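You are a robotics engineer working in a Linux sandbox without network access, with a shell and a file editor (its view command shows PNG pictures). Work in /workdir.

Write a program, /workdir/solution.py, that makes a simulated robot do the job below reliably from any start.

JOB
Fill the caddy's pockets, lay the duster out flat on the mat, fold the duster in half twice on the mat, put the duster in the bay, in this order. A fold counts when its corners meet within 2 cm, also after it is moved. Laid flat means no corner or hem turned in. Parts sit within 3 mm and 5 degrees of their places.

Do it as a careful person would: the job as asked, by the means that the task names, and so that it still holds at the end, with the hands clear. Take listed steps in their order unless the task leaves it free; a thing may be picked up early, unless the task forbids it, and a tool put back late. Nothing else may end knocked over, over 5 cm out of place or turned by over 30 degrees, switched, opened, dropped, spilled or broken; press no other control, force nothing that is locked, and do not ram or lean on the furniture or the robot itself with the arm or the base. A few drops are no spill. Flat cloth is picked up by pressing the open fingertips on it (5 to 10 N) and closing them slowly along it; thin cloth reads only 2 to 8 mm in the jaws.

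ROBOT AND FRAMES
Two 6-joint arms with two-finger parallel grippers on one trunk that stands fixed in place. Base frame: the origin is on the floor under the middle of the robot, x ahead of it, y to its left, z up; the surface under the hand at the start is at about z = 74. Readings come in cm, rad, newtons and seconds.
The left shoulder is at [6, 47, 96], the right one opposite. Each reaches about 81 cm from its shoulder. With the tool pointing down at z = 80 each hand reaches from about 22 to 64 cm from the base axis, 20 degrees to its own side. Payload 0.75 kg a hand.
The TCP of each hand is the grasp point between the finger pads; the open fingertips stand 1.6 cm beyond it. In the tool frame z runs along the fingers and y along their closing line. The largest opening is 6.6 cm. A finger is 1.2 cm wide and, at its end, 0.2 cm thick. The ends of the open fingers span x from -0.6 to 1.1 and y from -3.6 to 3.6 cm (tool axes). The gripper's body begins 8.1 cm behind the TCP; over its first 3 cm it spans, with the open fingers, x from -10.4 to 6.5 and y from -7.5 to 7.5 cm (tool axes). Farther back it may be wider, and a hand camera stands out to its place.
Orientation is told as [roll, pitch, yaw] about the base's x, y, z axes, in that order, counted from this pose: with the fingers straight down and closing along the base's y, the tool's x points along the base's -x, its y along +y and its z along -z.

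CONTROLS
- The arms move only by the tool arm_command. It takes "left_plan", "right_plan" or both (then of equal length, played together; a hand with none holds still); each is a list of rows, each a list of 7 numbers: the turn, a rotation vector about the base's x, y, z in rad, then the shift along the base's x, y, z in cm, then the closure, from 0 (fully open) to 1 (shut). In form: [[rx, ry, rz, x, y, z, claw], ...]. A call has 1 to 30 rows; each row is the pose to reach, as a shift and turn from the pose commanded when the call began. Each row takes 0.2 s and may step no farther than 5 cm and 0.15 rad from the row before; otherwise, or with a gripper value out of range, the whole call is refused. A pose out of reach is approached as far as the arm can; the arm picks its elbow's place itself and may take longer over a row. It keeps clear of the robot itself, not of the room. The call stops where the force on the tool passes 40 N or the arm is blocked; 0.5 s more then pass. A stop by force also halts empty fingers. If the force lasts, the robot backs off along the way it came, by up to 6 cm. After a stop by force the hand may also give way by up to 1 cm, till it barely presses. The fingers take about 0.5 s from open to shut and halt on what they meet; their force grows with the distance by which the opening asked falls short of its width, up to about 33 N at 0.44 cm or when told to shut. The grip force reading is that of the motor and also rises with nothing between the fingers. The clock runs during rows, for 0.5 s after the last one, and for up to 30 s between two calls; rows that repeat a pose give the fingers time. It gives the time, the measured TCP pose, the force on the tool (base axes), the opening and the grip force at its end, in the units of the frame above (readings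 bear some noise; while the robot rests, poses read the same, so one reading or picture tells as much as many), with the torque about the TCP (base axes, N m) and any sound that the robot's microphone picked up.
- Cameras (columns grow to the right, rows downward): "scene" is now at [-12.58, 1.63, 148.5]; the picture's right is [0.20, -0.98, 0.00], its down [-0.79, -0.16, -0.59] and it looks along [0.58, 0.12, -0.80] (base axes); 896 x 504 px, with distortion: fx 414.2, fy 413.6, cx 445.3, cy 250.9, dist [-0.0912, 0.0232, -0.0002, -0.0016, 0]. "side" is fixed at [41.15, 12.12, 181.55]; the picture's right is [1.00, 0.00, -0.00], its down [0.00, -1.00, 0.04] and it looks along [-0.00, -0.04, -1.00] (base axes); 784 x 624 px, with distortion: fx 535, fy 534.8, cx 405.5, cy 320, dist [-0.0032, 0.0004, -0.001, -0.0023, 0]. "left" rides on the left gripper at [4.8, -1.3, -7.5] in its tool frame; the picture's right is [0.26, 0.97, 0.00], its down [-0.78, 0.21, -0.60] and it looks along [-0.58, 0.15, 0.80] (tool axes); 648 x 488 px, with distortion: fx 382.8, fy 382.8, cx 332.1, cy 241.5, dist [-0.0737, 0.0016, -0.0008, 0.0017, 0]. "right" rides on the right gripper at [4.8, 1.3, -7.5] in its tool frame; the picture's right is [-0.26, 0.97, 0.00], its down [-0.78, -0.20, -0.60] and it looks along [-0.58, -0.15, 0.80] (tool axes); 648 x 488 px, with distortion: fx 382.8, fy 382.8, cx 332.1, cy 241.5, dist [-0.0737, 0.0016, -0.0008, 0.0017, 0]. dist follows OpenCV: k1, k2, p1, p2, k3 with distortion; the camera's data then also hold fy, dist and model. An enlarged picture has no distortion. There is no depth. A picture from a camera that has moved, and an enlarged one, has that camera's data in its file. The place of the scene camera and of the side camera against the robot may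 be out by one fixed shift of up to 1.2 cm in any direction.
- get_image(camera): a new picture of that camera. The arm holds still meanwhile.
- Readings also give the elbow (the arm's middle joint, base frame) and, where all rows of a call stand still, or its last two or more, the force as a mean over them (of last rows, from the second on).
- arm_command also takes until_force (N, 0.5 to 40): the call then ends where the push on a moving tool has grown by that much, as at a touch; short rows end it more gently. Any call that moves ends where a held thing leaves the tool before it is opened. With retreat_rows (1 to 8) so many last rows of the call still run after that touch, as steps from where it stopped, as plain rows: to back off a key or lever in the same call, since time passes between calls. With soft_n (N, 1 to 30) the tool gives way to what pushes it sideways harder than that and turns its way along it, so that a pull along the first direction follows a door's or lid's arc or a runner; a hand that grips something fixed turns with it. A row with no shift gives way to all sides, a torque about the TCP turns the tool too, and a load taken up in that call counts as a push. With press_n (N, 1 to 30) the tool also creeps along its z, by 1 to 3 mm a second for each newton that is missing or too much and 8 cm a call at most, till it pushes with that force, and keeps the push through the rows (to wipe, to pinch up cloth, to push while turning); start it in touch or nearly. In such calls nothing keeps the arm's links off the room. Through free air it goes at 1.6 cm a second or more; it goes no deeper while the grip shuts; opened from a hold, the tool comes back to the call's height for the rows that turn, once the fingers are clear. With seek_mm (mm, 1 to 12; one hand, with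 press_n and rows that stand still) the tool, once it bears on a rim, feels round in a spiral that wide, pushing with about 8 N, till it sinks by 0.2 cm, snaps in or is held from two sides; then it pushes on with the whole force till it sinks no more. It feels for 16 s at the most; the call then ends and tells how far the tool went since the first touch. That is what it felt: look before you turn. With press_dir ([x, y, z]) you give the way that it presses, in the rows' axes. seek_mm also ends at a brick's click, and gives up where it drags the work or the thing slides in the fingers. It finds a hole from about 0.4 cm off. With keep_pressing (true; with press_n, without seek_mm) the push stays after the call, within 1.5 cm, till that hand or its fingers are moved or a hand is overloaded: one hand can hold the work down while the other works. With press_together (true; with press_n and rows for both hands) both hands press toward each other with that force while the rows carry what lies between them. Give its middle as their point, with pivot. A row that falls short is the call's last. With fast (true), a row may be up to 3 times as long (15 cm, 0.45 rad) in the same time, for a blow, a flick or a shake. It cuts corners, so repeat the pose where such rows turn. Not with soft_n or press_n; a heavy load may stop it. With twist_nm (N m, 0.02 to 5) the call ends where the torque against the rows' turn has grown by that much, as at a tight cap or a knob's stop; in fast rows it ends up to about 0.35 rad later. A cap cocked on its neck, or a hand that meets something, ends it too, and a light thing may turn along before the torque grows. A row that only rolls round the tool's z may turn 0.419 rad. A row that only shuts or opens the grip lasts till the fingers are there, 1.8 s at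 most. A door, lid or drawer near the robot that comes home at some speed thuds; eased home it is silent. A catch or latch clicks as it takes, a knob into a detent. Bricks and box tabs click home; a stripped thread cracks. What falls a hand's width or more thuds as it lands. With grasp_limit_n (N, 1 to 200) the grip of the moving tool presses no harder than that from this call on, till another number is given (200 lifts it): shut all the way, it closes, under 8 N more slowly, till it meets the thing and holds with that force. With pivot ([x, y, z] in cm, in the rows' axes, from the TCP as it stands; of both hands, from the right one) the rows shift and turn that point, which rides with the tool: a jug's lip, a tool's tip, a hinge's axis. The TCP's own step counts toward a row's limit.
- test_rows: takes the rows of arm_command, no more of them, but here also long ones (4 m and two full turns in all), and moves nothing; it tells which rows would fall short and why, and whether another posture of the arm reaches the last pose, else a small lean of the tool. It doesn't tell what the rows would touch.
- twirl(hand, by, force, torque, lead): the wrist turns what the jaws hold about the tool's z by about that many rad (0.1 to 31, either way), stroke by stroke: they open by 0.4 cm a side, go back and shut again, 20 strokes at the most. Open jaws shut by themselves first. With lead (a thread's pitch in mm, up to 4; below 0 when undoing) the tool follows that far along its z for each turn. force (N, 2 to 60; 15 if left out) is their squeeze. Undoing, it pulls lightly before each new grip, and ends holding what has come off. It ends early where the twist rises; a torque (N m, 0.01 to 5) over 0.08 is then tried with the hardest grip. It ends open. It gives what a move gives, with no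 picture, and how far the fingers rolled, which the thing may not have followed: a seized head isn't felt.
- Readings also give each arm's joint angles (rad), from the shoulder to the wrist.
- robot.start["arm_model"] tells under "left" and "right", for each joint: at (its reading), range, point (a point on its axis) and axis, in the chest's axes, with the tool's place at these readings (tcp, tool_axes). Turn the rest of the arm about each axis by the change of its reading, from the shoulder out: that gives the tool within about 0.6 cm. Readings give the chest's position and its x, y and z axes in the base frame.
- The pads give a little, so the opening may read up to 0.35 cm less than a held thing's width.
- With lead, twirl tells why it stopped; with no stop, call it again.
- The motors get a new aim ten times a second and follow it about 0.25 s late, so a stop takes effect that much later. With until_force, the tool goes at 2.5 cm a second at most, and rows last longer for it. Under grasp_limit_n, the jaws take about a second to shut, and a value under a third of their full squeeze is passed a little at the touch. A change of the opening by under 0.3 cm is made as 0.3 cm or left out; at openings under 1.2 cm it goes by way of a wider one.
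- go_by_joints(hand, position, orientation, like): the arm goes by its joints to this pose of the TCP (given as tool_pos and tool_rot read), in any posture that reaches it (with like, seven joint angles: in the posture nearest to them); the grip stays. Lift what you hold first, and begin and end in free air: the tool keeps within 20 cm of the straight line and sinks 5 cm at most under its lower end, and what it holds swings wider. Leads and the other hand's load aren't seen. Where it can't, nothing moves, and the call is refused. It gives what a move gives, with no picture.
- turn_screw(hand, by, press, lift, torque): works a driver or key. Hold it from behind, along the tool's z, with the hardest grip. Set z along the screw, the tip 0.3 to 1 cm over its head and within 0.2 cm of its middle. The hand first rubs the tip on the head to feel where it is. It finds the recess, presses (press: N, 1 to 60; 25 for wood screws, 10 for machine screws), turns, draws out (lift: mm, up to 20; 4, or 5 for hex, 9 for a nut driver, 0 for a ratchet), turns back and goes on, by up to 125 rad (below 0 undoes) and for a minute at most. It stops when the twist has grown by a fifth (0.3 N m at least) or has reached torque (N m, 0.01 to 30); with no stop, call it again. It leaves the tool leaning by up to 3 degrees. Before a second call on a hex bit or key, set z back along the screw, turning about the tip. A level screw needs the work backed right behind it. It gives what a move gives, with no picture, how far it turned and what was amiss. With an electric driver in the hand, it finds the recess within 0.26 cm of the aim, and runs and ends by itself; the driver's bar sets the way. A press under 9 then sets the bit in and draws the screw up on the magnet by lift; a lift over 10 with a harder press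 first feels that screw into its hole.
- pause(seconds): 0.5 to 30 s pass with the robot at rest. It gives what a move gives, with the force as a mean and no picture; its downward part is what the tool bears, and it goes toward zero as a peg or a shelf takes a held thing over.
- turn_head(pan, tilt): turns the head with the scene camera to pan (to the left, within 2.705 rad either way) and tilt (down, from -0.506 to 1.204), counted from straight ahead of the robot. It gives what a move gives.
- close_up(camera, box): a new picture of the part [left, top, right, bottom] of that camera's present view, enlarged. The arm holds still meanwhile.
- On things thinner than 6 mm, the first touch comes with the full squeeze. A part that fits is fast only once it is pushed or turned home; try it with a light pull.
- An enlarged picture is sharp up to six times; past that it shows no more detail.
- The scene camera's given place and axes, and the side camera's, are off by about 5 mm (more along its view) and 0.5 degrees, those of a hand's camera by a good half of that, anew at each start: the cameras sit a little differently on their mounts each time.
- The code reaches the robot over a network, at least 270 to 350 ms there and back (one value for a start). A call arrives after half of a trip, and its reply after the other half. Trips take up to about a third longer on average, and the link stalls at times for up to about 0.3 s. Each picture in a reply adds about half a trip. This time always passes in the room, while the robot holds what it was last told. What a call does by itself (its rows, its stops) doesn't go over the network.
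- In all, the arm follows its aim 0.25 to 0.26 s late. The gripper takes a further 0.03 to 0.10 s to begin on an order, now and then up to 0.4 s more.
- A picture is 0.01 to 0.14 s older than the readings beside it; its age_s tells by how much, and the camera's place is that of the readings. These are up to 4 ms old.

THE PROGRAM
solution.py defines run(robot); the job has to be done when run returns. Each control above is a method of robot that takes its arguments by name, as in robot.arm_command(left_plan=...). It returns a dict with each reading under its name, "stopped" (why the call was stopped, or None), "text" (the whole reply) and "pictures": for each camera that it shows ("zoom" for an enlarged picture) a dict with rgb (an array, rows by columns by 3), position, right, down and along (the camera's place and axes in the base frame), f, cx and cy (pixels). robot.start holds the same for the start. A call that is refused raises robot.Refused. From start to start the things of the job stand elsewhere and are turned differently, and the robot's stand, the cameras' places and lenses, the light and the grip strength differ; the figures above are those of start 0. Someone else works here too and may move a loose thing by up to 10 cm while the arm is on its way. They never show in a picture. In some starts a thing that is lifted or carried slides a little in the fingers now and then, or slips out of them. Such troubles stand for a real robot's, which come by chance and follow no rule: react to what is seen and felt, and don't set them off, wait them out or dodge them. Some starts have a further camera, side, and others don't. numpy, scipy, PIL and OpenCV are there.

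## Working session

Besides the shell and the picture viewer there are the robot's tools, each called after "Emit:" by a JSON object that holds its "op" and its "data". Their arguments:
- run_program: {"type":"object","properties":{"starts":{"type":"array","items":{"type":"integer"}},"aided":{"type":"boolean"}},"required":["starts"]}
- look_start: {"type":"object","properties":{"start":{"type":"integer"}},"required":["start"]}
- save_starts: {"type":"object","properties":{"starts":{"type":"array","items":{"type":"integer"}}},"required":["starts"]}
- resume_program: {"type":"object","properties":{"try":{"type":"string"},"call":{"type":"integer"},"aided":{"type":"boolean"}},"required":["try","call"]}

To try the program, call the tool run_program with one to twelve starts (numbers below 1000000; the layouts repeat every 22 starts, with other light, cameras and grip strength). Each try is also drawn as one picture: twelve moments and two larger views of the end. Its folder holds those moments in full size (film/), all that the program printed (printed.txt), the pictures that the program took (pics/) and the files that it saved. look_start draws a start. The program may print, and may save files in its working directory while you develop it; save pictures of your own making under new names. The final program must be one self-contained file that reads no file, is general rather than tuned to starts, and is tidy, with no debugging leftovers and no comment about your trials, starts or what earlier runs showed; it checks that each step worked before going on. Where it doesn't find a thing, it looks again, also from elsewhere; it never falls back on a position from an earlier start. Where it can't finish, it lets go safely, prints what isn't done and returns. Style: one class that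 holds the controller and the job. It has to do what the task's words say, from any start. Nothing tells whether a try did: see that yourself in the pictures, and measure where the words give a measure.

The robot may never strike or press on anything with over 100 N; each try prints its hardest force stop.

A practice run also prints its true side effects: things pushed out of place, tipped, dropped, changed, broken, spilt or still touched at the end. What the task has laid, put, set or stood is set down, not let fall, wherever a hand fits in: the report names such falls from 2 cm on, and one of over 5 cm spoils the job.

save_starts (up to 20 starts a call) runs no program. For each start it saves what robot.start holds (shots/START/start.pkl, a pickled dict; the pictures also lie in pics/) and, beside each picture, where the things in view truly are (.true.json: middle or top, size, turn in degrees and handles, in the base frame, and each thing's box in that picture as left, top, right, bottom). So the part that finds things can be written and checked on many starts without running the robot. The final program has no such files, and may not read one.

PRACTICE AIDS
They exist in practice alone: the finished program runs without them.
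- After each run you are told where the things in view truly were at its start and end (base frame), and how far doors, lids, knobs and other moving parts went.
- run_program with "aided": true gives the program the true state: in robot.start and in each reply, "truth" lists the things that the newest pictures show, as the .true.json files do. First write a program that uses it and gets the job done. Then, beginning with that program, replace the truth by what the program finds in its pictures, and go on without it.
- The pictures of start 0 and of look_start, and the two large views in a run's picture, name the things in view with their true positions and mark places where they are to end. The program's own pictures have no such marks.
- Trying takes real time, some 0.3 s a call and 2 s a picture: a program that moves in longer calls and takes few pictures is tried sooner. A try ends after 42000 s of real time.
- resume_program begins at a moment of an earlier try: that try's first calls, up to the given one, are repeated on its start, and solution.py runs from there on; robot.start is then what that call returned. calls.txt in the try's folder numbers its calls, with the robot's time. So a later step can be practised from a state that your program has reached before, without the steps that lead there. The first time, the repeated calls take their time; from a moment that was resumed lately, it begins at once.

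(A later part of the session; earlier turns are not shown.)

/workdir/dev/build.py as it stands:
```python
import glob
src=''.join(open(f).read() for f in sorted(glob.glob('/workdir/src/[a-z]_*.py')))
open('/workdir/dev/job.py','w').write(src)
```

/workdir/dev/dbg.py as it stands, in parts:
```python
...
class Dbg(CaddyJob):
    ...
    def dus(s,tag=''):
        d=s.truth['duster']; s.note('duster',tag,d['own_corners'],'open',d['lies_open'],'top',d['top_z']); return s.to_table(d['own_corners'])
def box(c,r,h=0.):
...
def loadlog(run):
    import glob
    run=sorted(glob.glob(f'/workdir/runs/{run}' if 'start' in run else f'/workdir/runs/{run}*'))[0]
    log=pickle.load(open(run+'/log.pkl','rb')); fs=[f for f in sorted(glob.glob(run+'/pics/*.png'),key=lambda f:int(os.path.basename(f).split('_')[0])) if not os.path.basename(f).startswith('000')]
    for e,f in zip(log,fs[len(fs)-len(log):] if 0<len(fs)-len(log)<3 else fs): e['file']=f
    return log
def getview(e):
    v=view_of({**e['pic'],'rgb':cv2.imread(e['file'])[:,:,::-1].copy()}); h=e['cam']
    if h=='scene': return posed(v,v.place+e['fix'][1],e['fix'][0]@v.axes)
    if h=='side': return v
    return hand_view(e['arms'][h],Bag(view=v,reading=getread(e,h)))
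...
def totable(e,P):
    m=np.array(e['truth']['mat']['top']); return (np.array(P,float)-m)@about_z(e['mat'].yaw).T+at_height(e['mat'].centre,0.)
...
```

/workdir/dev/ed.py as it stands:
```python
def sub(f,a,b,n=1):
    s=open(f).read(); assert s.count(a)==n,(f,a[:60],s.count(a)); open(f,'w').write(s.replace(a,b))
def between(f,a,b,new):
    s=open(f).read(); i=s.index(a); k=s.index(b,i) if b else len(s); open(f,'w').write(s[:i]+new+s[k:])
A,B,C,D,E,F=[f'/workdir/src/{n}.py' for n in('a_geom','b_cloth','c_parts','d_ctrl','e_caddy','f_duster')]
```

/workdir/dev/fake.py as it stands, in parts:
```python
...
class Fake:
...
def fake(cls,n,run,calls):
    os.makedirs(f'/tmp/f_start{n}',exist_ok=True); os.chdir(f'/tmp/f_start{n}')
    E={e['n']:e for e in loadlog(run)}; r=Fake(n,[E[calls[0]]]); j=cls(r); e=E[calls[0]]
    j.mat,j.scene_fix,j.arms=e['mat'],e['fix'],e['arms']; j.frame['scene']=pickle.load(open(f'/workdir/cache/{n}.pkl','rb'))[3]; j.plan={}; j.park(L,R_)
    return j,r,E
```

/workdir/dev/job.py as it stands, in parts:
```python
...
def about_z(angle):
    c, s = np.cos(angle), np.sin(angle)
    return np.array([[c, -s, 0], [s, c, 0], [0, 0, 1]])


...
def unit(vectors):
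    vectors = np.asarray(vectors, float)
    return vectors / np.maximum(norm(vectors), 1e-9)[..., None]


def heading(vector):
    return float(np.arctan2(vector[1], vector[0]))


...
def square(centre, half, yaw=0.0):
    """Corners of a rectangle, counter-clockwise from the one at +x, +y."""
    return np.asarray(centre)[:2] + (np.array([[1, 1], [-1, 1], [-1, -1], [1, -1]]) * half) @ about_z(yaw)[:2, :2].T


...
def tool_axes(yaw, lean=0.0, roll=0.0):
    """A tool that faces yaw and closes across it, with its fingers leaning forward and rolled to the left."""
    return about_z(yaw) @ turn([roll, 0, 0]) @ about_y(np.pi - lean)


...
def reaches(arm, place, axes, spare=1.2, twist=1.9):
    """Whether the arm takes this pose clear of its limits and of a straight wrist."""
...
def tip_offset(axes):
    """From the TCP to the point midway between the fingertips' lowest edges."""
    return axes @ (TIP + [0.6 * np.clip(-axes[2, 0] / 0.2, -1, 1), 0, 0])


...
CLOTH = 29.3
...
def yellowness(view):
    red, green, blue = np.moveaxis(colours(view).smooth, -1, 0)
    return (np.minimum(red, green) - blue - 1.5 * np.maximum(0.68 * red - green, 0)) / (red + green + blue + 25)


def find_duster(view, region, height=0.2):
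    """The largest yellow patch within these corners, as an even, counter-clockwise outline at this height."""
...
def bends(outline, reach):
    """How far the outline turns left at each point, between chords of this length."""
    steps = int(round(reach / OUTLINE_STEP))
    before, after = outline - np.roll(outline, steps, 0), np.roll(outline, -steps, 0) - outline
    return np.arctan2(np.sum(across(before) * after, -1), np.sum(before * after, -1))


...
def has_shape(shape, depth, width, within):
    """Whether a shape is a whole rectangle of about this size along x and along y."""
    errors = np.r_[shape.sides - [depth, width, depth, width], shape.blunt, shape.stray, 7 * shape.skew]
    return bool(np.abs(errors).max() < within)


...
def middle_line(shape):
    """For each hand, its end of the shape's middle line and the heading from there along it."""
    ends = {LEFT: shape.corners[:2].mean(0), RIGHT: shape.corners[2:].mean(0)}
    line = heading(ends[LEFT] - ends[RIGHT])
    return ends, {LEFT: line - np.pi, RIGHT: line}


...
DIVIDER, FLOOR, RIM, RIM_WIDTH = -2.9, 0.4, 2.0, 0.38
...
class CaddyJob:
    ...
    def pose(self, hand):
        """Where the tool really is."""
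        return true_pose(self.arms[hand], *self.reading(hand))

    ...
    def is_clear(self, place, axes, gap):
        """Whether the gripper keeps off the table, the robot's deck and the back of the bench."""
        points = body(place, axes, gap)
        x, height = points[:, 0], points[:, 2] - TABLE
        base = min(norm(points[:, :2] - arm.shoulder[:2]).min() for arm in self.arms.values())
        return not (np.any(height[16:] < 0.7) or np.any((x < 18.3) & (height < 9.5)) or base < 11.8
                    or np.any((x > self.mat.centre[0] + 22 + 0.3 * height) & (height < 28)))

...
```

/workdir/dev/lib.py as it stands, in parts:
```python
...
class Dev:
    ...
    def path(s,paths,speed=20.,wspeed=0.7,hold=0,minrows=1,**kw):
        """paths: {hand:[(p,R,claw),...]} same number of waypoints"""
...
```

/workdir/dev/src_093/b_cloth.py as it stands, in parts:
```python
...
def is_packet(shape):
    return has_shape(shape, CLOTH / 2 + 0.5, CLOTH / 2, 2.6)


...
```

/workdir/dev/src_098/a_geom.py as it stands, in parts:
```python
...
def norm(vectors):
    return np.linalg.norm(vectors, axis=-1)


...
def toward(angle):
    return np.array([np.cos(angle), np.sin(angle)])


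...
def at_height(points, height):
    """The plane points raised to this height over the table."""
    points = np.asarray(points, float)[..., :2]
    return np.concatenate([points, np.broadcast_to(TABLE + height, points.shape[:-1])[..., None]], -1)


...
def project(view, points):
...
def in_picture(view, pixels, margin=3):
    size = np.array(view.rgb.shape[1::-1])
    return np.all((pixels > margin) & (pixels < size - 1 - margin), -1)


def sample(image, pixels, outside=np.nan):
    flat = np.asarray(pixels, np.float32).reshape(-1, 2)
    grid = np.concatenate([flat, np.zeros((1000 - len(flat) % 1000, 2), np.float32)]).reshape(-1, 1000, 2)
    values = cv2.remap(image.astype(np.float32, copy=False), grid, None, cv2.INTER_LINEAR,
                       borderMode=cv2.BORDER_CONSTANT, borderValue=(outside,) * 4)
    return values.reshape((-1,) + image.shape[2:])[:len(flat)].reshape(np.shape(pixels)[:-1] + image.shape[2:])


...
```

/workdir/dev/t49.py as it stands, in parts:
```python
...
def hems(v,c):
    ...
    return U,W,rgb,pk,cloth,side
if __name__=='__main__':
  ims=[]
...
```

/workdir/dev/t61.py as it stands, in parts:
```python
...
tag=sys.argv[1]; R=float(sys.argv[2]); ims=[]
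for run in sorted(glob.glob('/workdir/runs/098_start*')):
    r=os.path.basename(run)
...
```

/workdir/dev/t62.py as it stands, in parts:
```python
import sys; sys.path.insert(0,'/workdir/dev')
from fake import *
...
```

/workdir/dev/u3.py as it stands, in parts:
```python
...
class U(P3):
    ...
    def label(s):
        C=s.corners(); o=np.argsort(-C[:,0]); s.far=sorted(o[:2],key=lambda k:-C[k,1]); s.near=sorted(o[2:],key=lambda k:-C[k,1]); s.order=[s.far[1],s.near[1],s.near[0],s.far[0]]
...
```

View /workdir/v/s_bay.png

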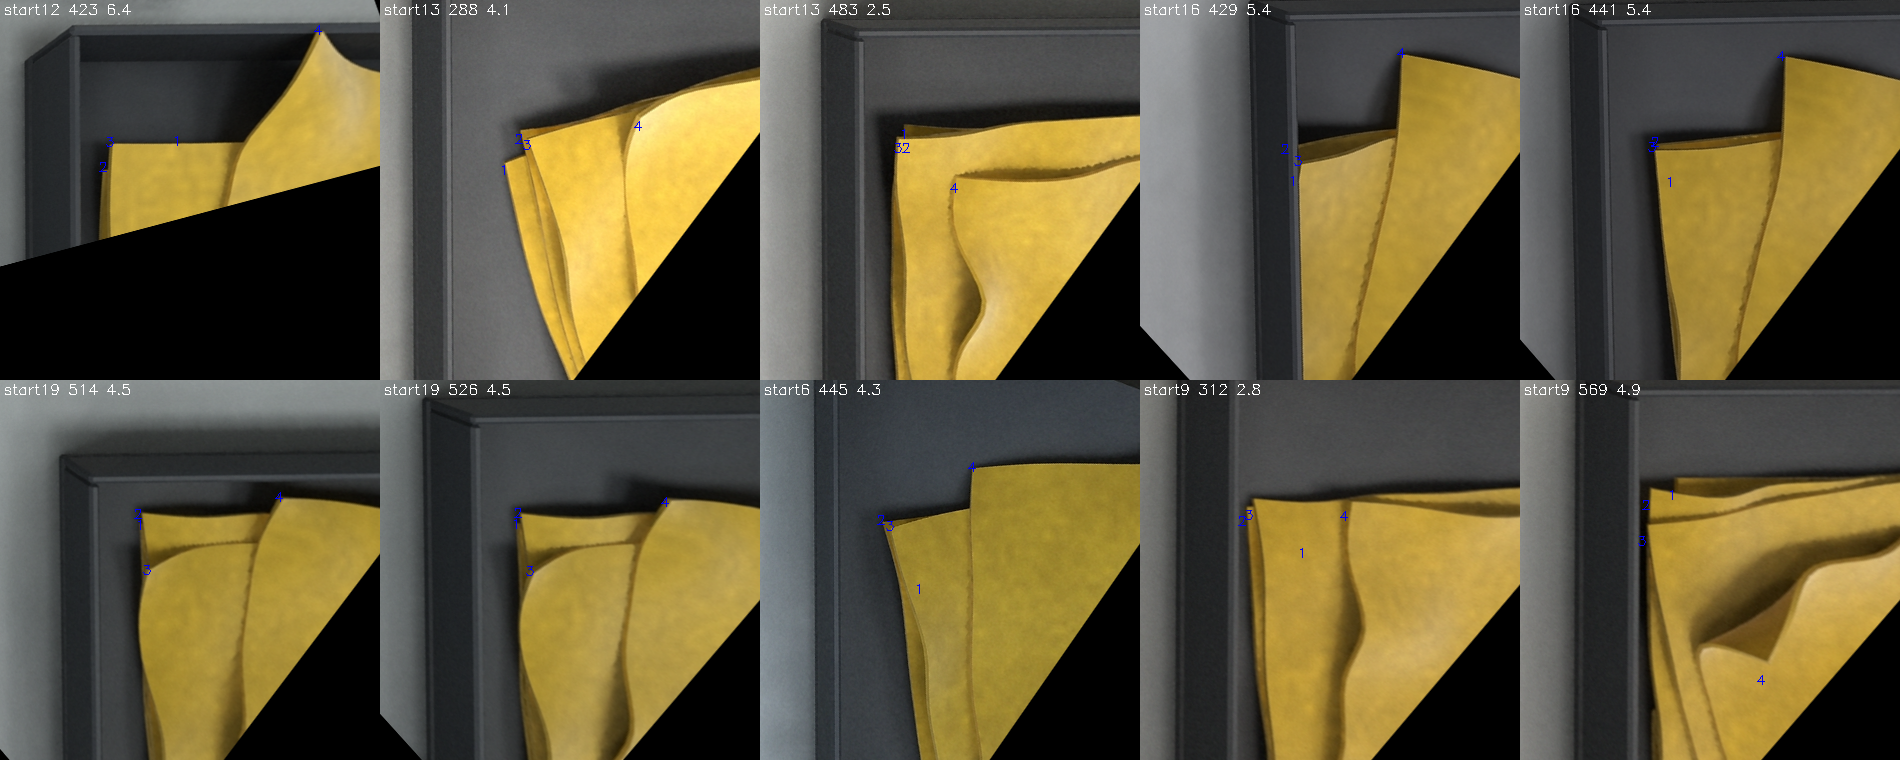

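```bash
cd /workdir; sed -n 213,282p src/a_geom.py; cat > dev/t63.py <<'E'
import sys; sys.path.insert(0,'/workdir/dev')
from dbg import *
import glob
def samples(tags):
    for run in sorted(glob.glob('/workdir/runs/098_start*')):
        r=os.path.basename(run); log=loadlog(r)
        for i,e in enumerate(log):
            if str(e['tag']).startswith(tags) and 'order' in e: yield r,e,log[i+1].get('c') if e['tag'].startswith('wide') else e['c']
def measure(v,c,h,thr=.35,sig=1.6,rad=6):
    g=np.mgrid[3:-8:-.05,3:-8:-.05].transpose(1,2,0); P=c+g
    px=project(v,at_height(P,h)); seen=in_picture(v,px)
    yel=sample(yellowness(v),px,0.); cloth=(yel>.095)&seen
    lab,n=ndimage.label(cloth); cloth=lab==np.bincount(lab[lab>0]).argmax()
    light=sample(np.log(v.rgb[...,:2].astype(np.float32).sum(-1)+10),px,0.)
    slope=ndimage.gaussian_gradient_magnitude(light,sig)/.05
    disc=cv2.getStructuringElement(cv2.MORPH_ELLIPSE,(2*rad+1,)*2)
    core=cv2.erode((cloth&(slope<thr)).astype(np.uint8),disc)
    lab,n=ndimage.label(core)
    inner=(g.max(-1)<-3.5)&(lab>0)
    face=cv2.dilate((lab==np.bincount(lab[inner] if inner.any() else lab[lab>0]).argmax()).astype(np.uint8),disc)>0
    T=P[face][P[face].sum(1).argmax()]+.2
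    dirs=np.array([toward(a) for a in np.radians([20,45,70])]); Q=P[cloth]; tips=Q[(Q@dirs.T).argmax(0)]
    pts=np.vstack([T,tips]); im=sample(v.rgb,px,0.).astype(np.uint8)[:,:,::-1].copy()
    im[face^ndimage.binary_erosion(face)]=(255,0,255); im[cloth^ndimage.binary_erosion(cloth)]=(255,255,0)
    for p in pts: cv2.circle(im,tuple(((3-(p-c))/.05)[::-1].astype(int).tolist()),4,(0,0,255),1)
    return cdist(pts,pts).max(),im
if __name__=='__main__':
    ims=[]; k=sys.argv[1]
    for r,e,c in samples((k+' high',k+' bay')):
        v=getview(e); C=totable(e,e['truth']['duster']['own_corners'])[e['order']]
        m,im=measure(v,c,1.0 if 'bay' in e['tag'] else .7,*map(float,sys.argv[2:4])); im=cv2.resize(im,(275,275))
        cv2.putText(im,f"{r[9:]} t{norm(C[:,None]-C[None]).max():.1f} vis{norm(C[1:,None]-C[None,1:]).max():.1f} est{m:.1f}",(3,14),0,.5,(255,255,255),1); ims.append(im)
    ims+=[ims[0]*0]*(-len(ims)%7)
    cv2.imwrite('v/s.png',np.vstack([np.hstack(ims[i:i+7]) for i in range(0,len(ims),7)]))
E
python3 dev/t63.py wide .35 1.6; cp v/s.png v/s1.png; python3 dev/t63.py zoom .35 1.6;
```

```text
def view_of(picture):
    u, _, vt = np.linalg.svd(np.stack([picture["right"], picture["down"], picture["along"]], 1))
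    return Bag(rgb=picture["rgb"], axes=u @ vt, place=np.array(picture["position"], float),
               focal=np.array([picture["f"], picture.get("fy", picture["f"])], float),
               centre=np.array([picture["cx"], picture["cy"]], float),
               dist=np.array(picture.get("dist", np.zeros(5)), float), maps={})


def posed(view, place, axes):
    return Bag(**{**vars(view), "place": place, "axes": axes})


def nudged(view, change, pivot):
    """The view turned by change[:3] about the pivot, then shifted by change[3:]."""
    rotation = turn(change[:3])
    return posed(view, pivot + rotation @ (view.place - pivot) + change[3:], rotation @ view.axes)


def project(view, points):
    local = (np.asarray(points, float) - view.place) @ view.axes
    x, y = np.moveaxis(local[..., :2] / np.maximum(local[..., 2:], 1e-3), -1, 0)
    k1, k2, p1, p2, k3 = view.dist
    r2 = np.minimum(x * x + y * y, 2.5)
    gain = 1 + r2 * (k1 + r2 * (k2 + r2 * k3))
    bent = [x * gain + 2 * p1 * x * y + p2 * (r2 + 2 * x * x), y * gain + p1 * (r2 + 2 * y * y) + 2 * p2 * x * y]
    return np.stack(bent, -1) * view.focal + view.centre


def rays(view, pixels):
    plain = (np.asarray(pixels, float) - view.centre) / view.focal
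    if view.dist.any() and plain.size:
        plain = cv2.undistortPoints(plain.reshape(-1, 1, 2), np.eye(3), view.dist).reshape(plain.shape)
    return np.concatenate([plain, np.ones(plain.shape[:-1] + (1,))], -1) @ view.axes.T


def on_level(view, pixels, height=0.0):
    """Where the pixels' rays meet the level plane at this height over the table."""
    ray = rays(view, pixels)
    return view.place + ray * ((TABLE + height - view.place[2]) / np.minimum(ray[..., 2], -0.02))[..., None]


def in_picture(view, pixels, margin=3):
    size = np.array(view.rgb.shape[1::-1])
    return np.all((pixels > margin) & (pixels < size - 1 - margin), -1)


def sample(image, pixels, outside=np.nan):
    flat = np.asarray(pixels, np.float32).reshape(-1, 2)
    grid = np.concatenate([flat, np.zeros((1000 - len(flat) % 1000, 2), np.float32)]).reshape(-1, 1000, 2)
    values = cv2.remap(image.astype(np.float32, copy=False), grid, None, cv2.INTER_LINEAR,
                       borderMode=cv2.BORDER_CONSTANT, borderValue=(outside,) * 4)
    return values.reshape((-1,) + image.shape[2:])[:len(flat)].reshape(np.shape(pixels)[:-1] + image.shape[2:])


def colours(view):
    """Smoothed, white-balanced colour, hue (degrees), saturation and value of a view, and its plainest masks."""
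    if not view.maps:
        smooth = cv2.GaussianBlur(view.rgb.astype(np.float32), (0, 0), 0.8)
        sparse = smooth[::6, ::6].reshape(-1, 3)
        greys = sparse[(np.ptp(sparse, axis=1) < 0.2 * sparse.max(1)) & (sparse.max(1) > 70)]
        if len(greys) > 200:
            smooth /= np.median(greys / greys.mean(1, keepdims=True), 0)
        hue, sat, val = cv2.split(cv2.cvtColor(smooth, cv2.COLOR_RGB2HSV))
        view.maps.update(smooth=smooth, hue=hue, sat=sat, val=val,
                         green=(hue > 115) & (hue < 180) & (sat > 0.3) & (val > 35),
                         pale=(sat < 0.2) & (val > 95))
    return Bag(**view.maps)


def peak_offsets(score, steps, least, weight=1.0):
```

View /workdir/v/s1.png

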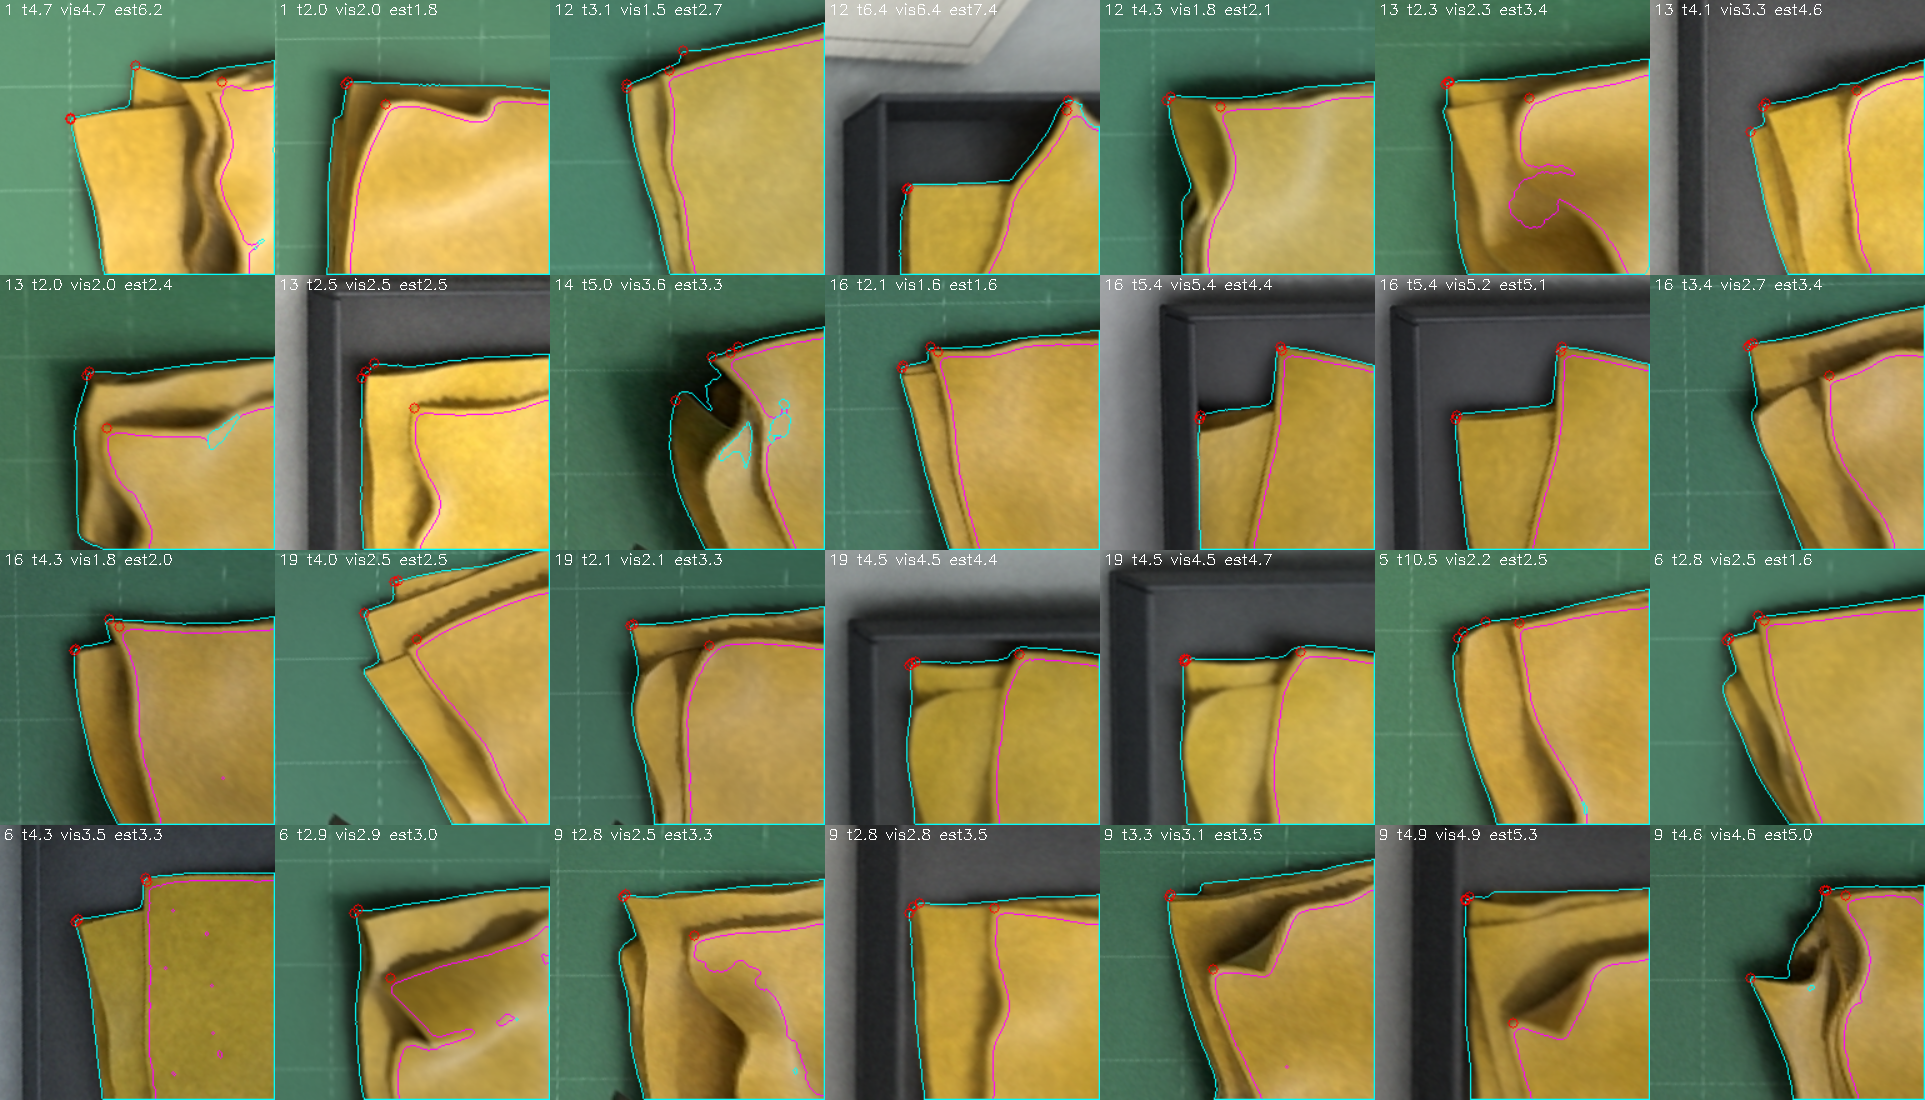

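View /workdir/v/s.png

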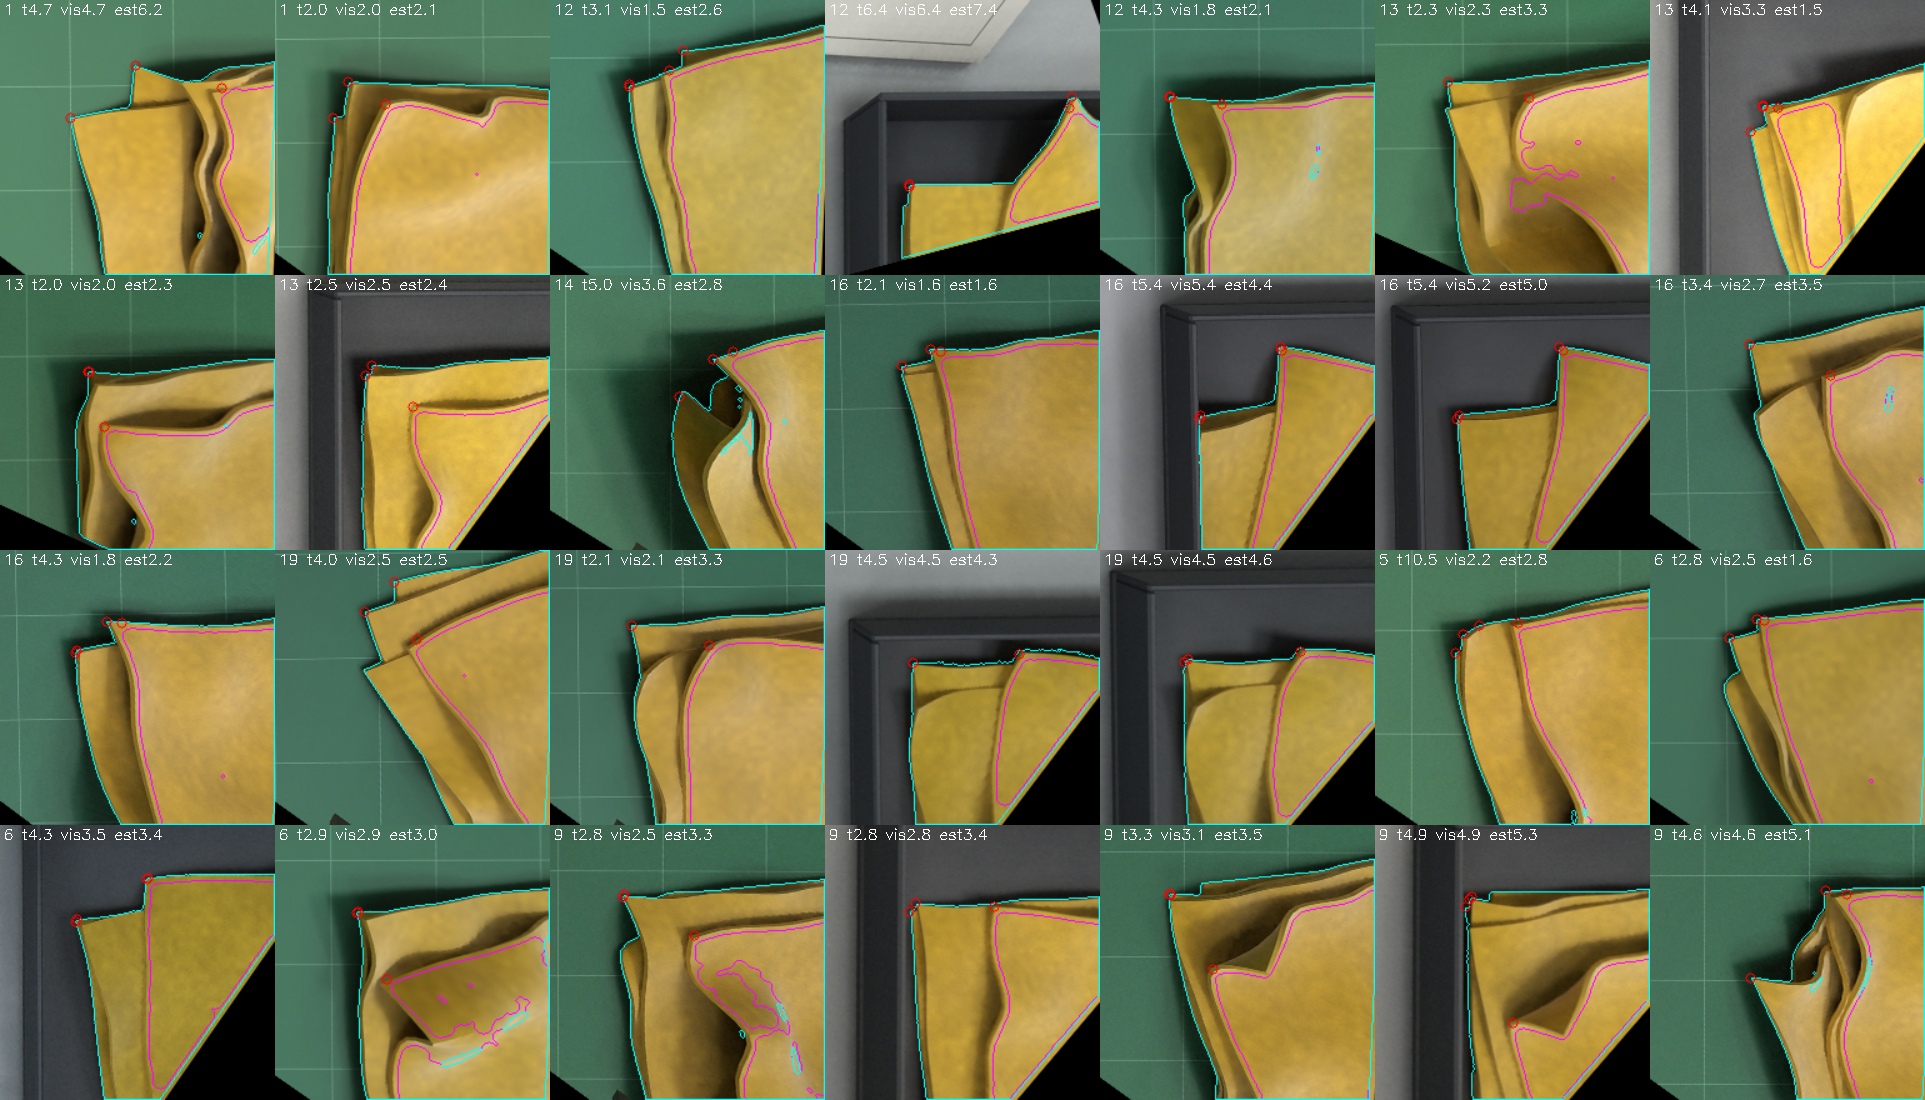

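```bash
cd /workdir; cat > /tmp/e1.py <<'E'
import sys; sys.path.insert(0,'/workdir/dev')
from ed import *
between(B,'def corner_gap(packet):','def middle_line(shape):','''def is_packet(shape):
    """Whether a shape is roughly that of the duster folded twice."""
    return shape is not None and has_shape(shape, CLOTH / 2 + 0.5, CLOTH / 2 + 0.5, 4.0)


def top_corner(view, packet, height):
    """The corner of the packet's top layer, or None. That layer's face is the smooth patch within the nearest hems."""
    step, disc = 0.05, cv2.getStructuringElement(cv2.MORPH_ELLIPSE, (13, 13))
    offsets = np.moveaxis(np.mgrid[-9:4:step, -9:4:step], 0, -1)
    points = packet.corners[0] + offsets @ about_z(packet.yaw)[:2, :2].T
    pixels = project(view, at_height(points, height))
    light = sample(np.log(view.rgb[..., :2].sum(-1) + 10.0), pixels, 0.0)
    smooth = (sample(yellowness(view), pixels, 0.0) > 0.095) & (ndimage.gaussian_gradient_magnitude(light, 1.6) < 0.35 * step)
    patches = ndimage.label(cv2.erode(smooth.astype(np.uint8), disc))[0]
    inner = patches[(offsets.max(-1) < -4) & (patches > 0)]
    if not len(inner):
        return None
    face = cv2.dilate((patches == np.bincount(inner).argmax()).astype(np.uint8), disc) > 0
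    return points[face][offsets[face].sum(1).argmax()] + 0.2


def corner_gap(view, packet, floor):
    """How far apart those corners of a packet lie that show: its top layer's, and all that stick out below it."""
    duster = find_duster(view, square(packet.centre, 13, packet.yaw), floor + 0.7)
    top = duster and top_corner(view, packet, floor + 0.7)
    if top is None:
        return np.inf
    outline, bend = duster.outline, bends(duster.outline, 0.5)
    tips = (bend == ndimage.maximum_filter1d(bend, 5, mode="wrap")) & (bend > 0.7) & (norm(outline - packet.corners[0]) < 6.5)
    corners = np.vstack([top, outline[tips], outline[(outline @ toward(packet.yaw + np.pi / 4)).argmax()]])
    return float(cdist(corners, corners).max())


''')
E
python3 /tmp/e1.py; python3 dev/build.py; cat > dev/t64.py <<'E'
import sys; sys.path.insert(0,'/workdir/dev')
from dbg import *
import glob
for run in sorted(glob.glob('/workdir/runs/098_start*'))+['/workdir/runs/096_start8','/workdir/runs/096_start9']:
    r=os.path.basename(run); log=loadlog(r); sh=None
    for i,e in enumerate(log):
        t=str(e['tag'])
        if not t.startswith(('wide high','wide bay','bay')): continue
        C=totable(e,e['truth']['duster']['own_corners']); v=getview(e); c=totable(e,[e['truth']['duster']['centre']])[0]
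        if t=='bay': sh=find_duster(v,square(c,13),FLOOR+.4).shape
        elif t.startswith('wide high'): sh=find_duster(getview([x for x in log[:i] if x['tag']=='duster'][-1]),square(c,20)).shape
        d=v.place-C.mean(0)
        print(r[4:],e['n'],'%-13s'%t,'true %.1f est %.1f'%(norm(C[:,None]-C[None]).max(),corner_gap(v,sh,FLOOR if 'bay' in t else 0.)),is_packet(sh),'az %.0f el %.0f d %.0f'%(np.degrees(heading(d)),np.degrees(np.arcsin(unit(d)[2])),norm(d)),sh.sides,'%.1f'%sh.blunt.max())
E
python3 dev/t64.py
```

```text
start1 441 wide high 59  true 4.7 est 6.0 True az 67 el 37 d 24 [14.86 15.48 16.03 17.65] 2.3
start1 604 wide high 59  true 2.0 est 1.6 True az 63 el 40 d 22 [14.98 15.3  15.4  14.96] 0.6
start1 629 bay           true 5.9 est 7.1 True az -162 el 57 d 41 [14.93 14.73 14.42 15.09] 0.3
start12 391 wide high 59  true 3.1 est 2.7 True az 66 el 40 d 26 [15.03 14.8  15.58 16.13] 1.2
start12 419 bay           true 6.4 est 6.3 False az -167 el 56 d 41 [19.4  15.5  15.2  17.48] 4.1
start12 422 wide bay 130  true 6.4 est 6.8 False az 112 el 48 d 27 [19.4  15.5  15.2  17.48] 4.1
start12 565 wide high 59  true 4.3 est 1.9 True az 62 el 38 d 26 [16.58 14.81 15.01 15.39] 1.0
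start13 247 wide high 70  true 2.3 est 3.2 True az 72 el 40 d 25 [12.31 15.72 15.65 15.39] 1.7
start13 284 bay           true 4.1 est 3.2 True az -180 el 65 d 38 [14.27 15.39 13.93 17.28] 1.9
start13 287 wide bay 70   true 4.1 est 4.3 True az 60 el 56 d 28 [14.27 15.39 13.93 17.28] 1.9
start13 455 wide high 70  true 2.0 est 2.3 True az 70 el 37 d 24 [16.31 15.15 14.95 15.36] 0.7
start13 479 bay           true 2.5 est 0.2 True az -178 el 61 d 39 [15.84 14.96 15.16 15.52] 0.6
start13 482 wide bay 70   true 2.5 est 2.4 True az 62 el 57 d 27 [15.84 14.96 15.16 15.52] 0.6
start14 582 wide high 59  true 5.0 est 2.5 True az 65 el 33 d 27 [15.18 14.93 12.99 16.7 ] 1.3
start16 389 wide high 59  true 2.1 est 1.3 True az 62 el 39 d 25 [14.81 15.41 13.69 15.63] 1.1
start16 425 bay           true 5.4 est 0.2 True az -172 el 60 d 39 [13.98 16.01 14.66 16.52] 1.9
start16 428 wide bay 70   true 5.4 est 4.1 True az 59 el 56 d 28 [13.98 16.01 14.66 16.52] 1.9
start16 437 bay           true 5.4 est 0.1 True az -174 el 61 d 39 [13.96 15.67 14.51 16.83] 2.5
start16 440 wide bay 70   true 5.4 est 4.9 True az 57 el 57 d 28 [13.96 15.67 14.51 16.83] 2.5
start16 606 wide high 59  true 3.4 est 3.3 True az 65 el 34 d 25 [15.3  14.   14.48 16.9 ] 1.6
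start16 703 wide high 59  true 4.3 est 2.0 True az 62 el 38 d 25 [14.31 15.31 13.96 15.77] 0.9
start19 328 wide high 59  true 4.0 est 3.8 True az 67 el 39 d 25 [15.9  13.68 14.91 16.39] 1.2
start19 485 wide high 59  true 2.1 est 3.0 True az 64 el 39 d 24 [14.32 14.79 15.06 15.85] 1.0
start19 510 bay           true 4.5 est 4.1 True az -177 el 60 d 40 [15.91 14.21 15.03 17.27] 1.7
start19 513 wide bay 70   true 4.5 est 4.1 True az 58 el 57 d 29 [15.91 14.21 15.03 17.27] 1.7
start19 522 bay           true 4.5 est 3.9 True az -177 el 61 d 39 [15.89 14.21 15.05 17.22] 1.6
start19 525 wide bay 70   true 4.5 est 4.3 True az 63 el 47 d 28 [15.89 14.21 15.05 17.22] 1.6
start5 635 wide high 59  true 10.5 est 2.1 True az 62 el 35 d 25 [13.49 15.42 14.7  16.74] 1.8
start6 415 wide high 59  true 2.8 est 3.2 True az 64 el 38 d 27 [14.42 14.44 14.01 16.24] 1.0
start6 441 bay           true 4.3 est 3.1 True az -163 el 60 d 39 [13.93 14.31 15.01 15.54] 1.1
start6 444 wide bay 70   true 4.3 est 3.3 True az 60 el 69 d 27 [13.93 14.31 15.01 15.54] 1.1
start6 655 wide high 59  true 2.9 est 3.1 True az 63 el 39 d 25 [15.38 15.22 15.26 15.29] 0.7
start9 283 wide high 59  true 2.8 est 3.1 True az 64 el 37 d 24 [14.68 14.39 14.1  17.94] 1.5
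start9 308 bay           true 2.8 est 0.2 True az -176 el 61 d 39 [14.92 14.45 14.59 16.94] 1.4
start9 311 wide bay 70   true 2.8 est 3.1 True az 65 el 47 d 29 [14.92 14.45 14.59 16.94] 1.4
start9 541 wide high 59  true 3.3 est 3.6 True az 65 el 39 d 24 [15.07 15.08 13.5  15.67] 1.1
start9 565 bay           true 4.9 est 3.1 True az -172 el 62 d 39 [16.57 16.07 12.12 15.49] 3.1
start9 568 wide bay 70   true 4.9 est 5.4 True az 61 el 45 d 28 [16.57 16.07 12.12 15.49] 3.1
start9 726 wide high 59  true 4.6 est 5.0 True az 67 el 36 d 25 [14.88 15.25 13.16 17.33] 3.1
start8 414 bay           true 1.8 est 0.4 True az -167 el 56 d 41 [15.24 15.29 15.21 15.12] 0.5
start9 326 bay           true 5.7 est 5.6 True az -178 el 63 d 39 [16.98 15.29 13.39 17.29] 3.8
```

```bash
cd /workdir; cat > dev/t65.py <<'E'
import sys; sys.path.insert(0,'/workdir/dev')
from fake import *
Fake.Refused=ValueError
log=loadlog('098_start16'); ims=[]
for n in(425,437):
    e=[x for x in log if x['n']==n][0]; v=getview(e); c=totable(e,[e['truth']['duster']['centre']])[0]; d=find_duster(v,square(c,13),FLOOR+.4); im=v.rgb[:,:,::-1].copy()
    b=bends(d.outline,.5); near=norm(d.outline-d.shape.corners[0])<6.5; print(np.round(b[near],1))
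    for p in project(v,at_height(d.outline,FLOOR+.4)).astype(int): im[p[1],p[0]]=(255,0,255)
    ims.append(im)
cv2.imwrite('/workdir/v/s.png',np.hstack(ims))
for n in(0,1,6,14,9,13):
    log=loadlog(f'098_start{n}'); j,r,E=fake(Dbg,n,f'098_start{n}',[log[-1]['n']])
    for name,cs in(('bay',[j.mat.centre+[6,-46.5]+k for k in([7.5,7.5],[9,9])]),('matL',[np.maximum(j.mat.centre+[-9.5,1.],[38,6])+[k,12] for k in(2,8)]),('matR',[np.maximum(j.mat.centre+[-9.5,-12],[38,-18])+[k,12] for k in(2,8)])):
        for c in cs:
            ok={h:[] for h in SIDE}
            for h,az,lean in product(SIDE,(60,75,90,105,120),(.4,.2,0.,-.2)):
                ax=tool_axes(np.radians(az)+np.pi,lean); pose=(at_height(c,.5)-ax@(HAND_CAMERA+[-8,0,26]),ax)
                if reaches(j.arms[h],*pose) and reaches(j.arms[h],pose[0]+5*UP,ax) and j.is_clear(*pose,FULL_GAP): ok[h].append((az,lean,round(float((pose[0]+tip_offset(ax))[2]-TABLE))))
            print(n,name,c,'L',ok[LEFT][:3],'R',ok[RIGHT][:4])
E
python3 dev/t65.py
```

```text
[ 0.3  0.2  0.1  0.1  0.1  0.2  0.4  0.6  0.6  0.3  0.2  0.2  0.1 -0.1 -0.3 -0.7 -0.8 -0.5 -0.3 -0.2 -0.1 -0.1  0.   0.1  0.1 -0.  -0.  -0.   0.3  0.8  1.1  0.9  0.4  0.1 -0.  -0.   0.   0.  -0.
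  0.   0.  -0.  -0.   0.   0.   0.  -0.   0.   0. ]
[ 0.2  0.1  0.1  0.2  0.2  0.2  0.5  0.7  0.5  0.1  0.   0.2  0.2  0.1 -0.4 -0.9 -0.8 -0.5 -0.2 -0.1 -0.   0.   0.   0.   0.1  0.1  0.  -0.   0.1  0.5  0.9  1.   0.5  0.1  0.   0.1  0.1 -0.  -0.1
 -0.   0.   0.  -0.   0.   0.   0.  -0. ]
0 bay [ 64.4  -20.88] L [] R []
0 bay [ 65.9  -19.38] L [] R []
0 matL [43.4  31.12] L [(60, 0.4, 14), (60, 0.2, 16), (60, 0.0, 17)] R []
0 matL [49.4  31.12] L [(60, 0.4, 14), (60, 0.2, 16), (60, 0.0, 17)] R []
0 matR [43.4  18.12] L [(60, 0.4, 14), (60, 0.2, 16), (60, 0.0, 17)] R []
0 matR [49.4  18.12] L [(60, 0.4, 14), (60, 0.2, 16), (60, 0.0, 17)] R []
1 bay [ 62.6 -25.4] L [] R []
1 bay [ 64.1 -23.9] L [] R []
1 matL [41.6 26.6] L [(60, 0.4, 14), (60, 0.2, 16), (60, 0.0, 17)] R []
1 matL [47.6 26.6] L [(60, 0.4, 14), (60, 0.2, 16), (60, 0.0, 17)] R []
1 matR [41.6 13.6] L [(60, 0.4, 14), (60, 0.2, 16), (60, 0.0, 17)] R []
1 matR [47.6 13.6] L [(60, 0.4, 14), (60, 0.2, 16), (60, 0.0, 17)] R []
6 bay [ 58.57 -30.43] L [] R [(60, -0.2, 18), (75, -0.2, 18), (90, -0.2, 18), (105, 0.0, 17)]
6 bay [ 60.07 -28.93] L [] R [(60, -0.2, 18), (75, -0.2, 18), (90, -0.2, 18), (120, 0.4, 14)]
6 matL [40.   21.57] L [(60, 0.4, 14), (60, 0.2, 16), (60, 0.0, 17)] R []
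6 matL [46.   21.57] L [(60, 0.4, 14), (60, 0.2, 16), (60, 0.0, 17)] R []
6 matR [40.    8.57] L [(60, 0.4, 14), (60, 0.2, 16), (60, 0.0, 17)] R []
6 matR [46.    8.57] L [(60, 0.4, 14), (60, 0.2, 16), (60, 0.0, 17)] R []
14 bay [ 54.84 -35.27] L [] R [(60, 0.0, 17), (60, -0.2, 18), (75, 0.2, 16), (75, 0.0, 17)]
14 bay [ 56.34 -33.77] L [] R [(60, 0.0, 17), (60, -0.2, 18), (75, 0.0, 17), (75, -0.2, 18)]
14 matL [40. 18.] L [(60, 0.4, 14), (60, 0.2, 16), (60, 0.0, 17)] R []
14 matL [46. 18.] L [(60, 0.4, 14), (60, 0.2, 16), (60, 0.0, 17)] R []
14 matR [40.    3.73] L [(60, 0.4, 14), (60, 0.2, 16), (60, 0.0, 17)] R []
14 matR [46.    3.73] L [(60, 0.4, 14), (60, 0.2, 16), (75, 0.4, 14)] R []
9 bay [ 53.18 -45.  ] L [] R [(60, 0.2, 16), (60, 0.0, 17), (60, -0.2, 18), (75, 0.4, 14)]
9 bay [ 54.68 -43.5 ] L [] R [(60, 0.0, 17), (60, -0.2, 18), (75, 0.2, 16), (75, 0.0, 17)]
9 matL [40. 18.] L [(60, 0.4, 14), (60, 0.2, 16), (60, 0.0, 17)] R []
9 matL [46. 18.] L [(60, 0.4, 14), (60, 0.2, 16), (60, 0.0, 17)] R []
9 matR [40. -6.] L [(75, 0.4, 14), (90, 0.4, 14), (90, 0.2, 16)] R [(75, -0.2, 18), (90, -0.2, 18), (105, -0.2, 18), (120, 0.0, 17)]
9 matR [46. -6.] L [(90, 0.4, 14), (105, 0.4, 14), (120, 0.4, 14)] R [(60, -0.2, 18), (75, -0.2, 18), (90, -0.2, 18)]
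13 bay [ 57.51 -50.38] L [] R [(60, 0.0, 17), (60, -0.2, 18), (75, 0.2, 16), (75, 0.0, 17)]
13 bay [ 59.01 -48.88] L [] R [(60, 0.0, 17), (60, -0.2, 18), (75, 0.0, 17), (75, -0.2, 18)]
13 matL [40. 18.] L [(60, 0.4, 14), (60, 0.2, 16), (60, 0.0, 17)] R []
13 matL [46. 18.] L [(60, 0.4, 14), (60, 0.2, 16), (60, 0.0, 17)] R []
13 matR [40. -6.] L [(75, 0.4, 14), (90, 0.4, 14), (90, 0.2, 16)] R [(60, -0.2, 18), (75, -0.2, 18), (90, -0.2, 18), (105, -0.2, 18)]
13 matR [46. -6.] L [(90, 0.4, 14), (105, 0.4, 14), (120, 0.4, 14)] R [(60, -0.2, 18), (75, -0.2, 18), (90, -0.2, 18)]
```

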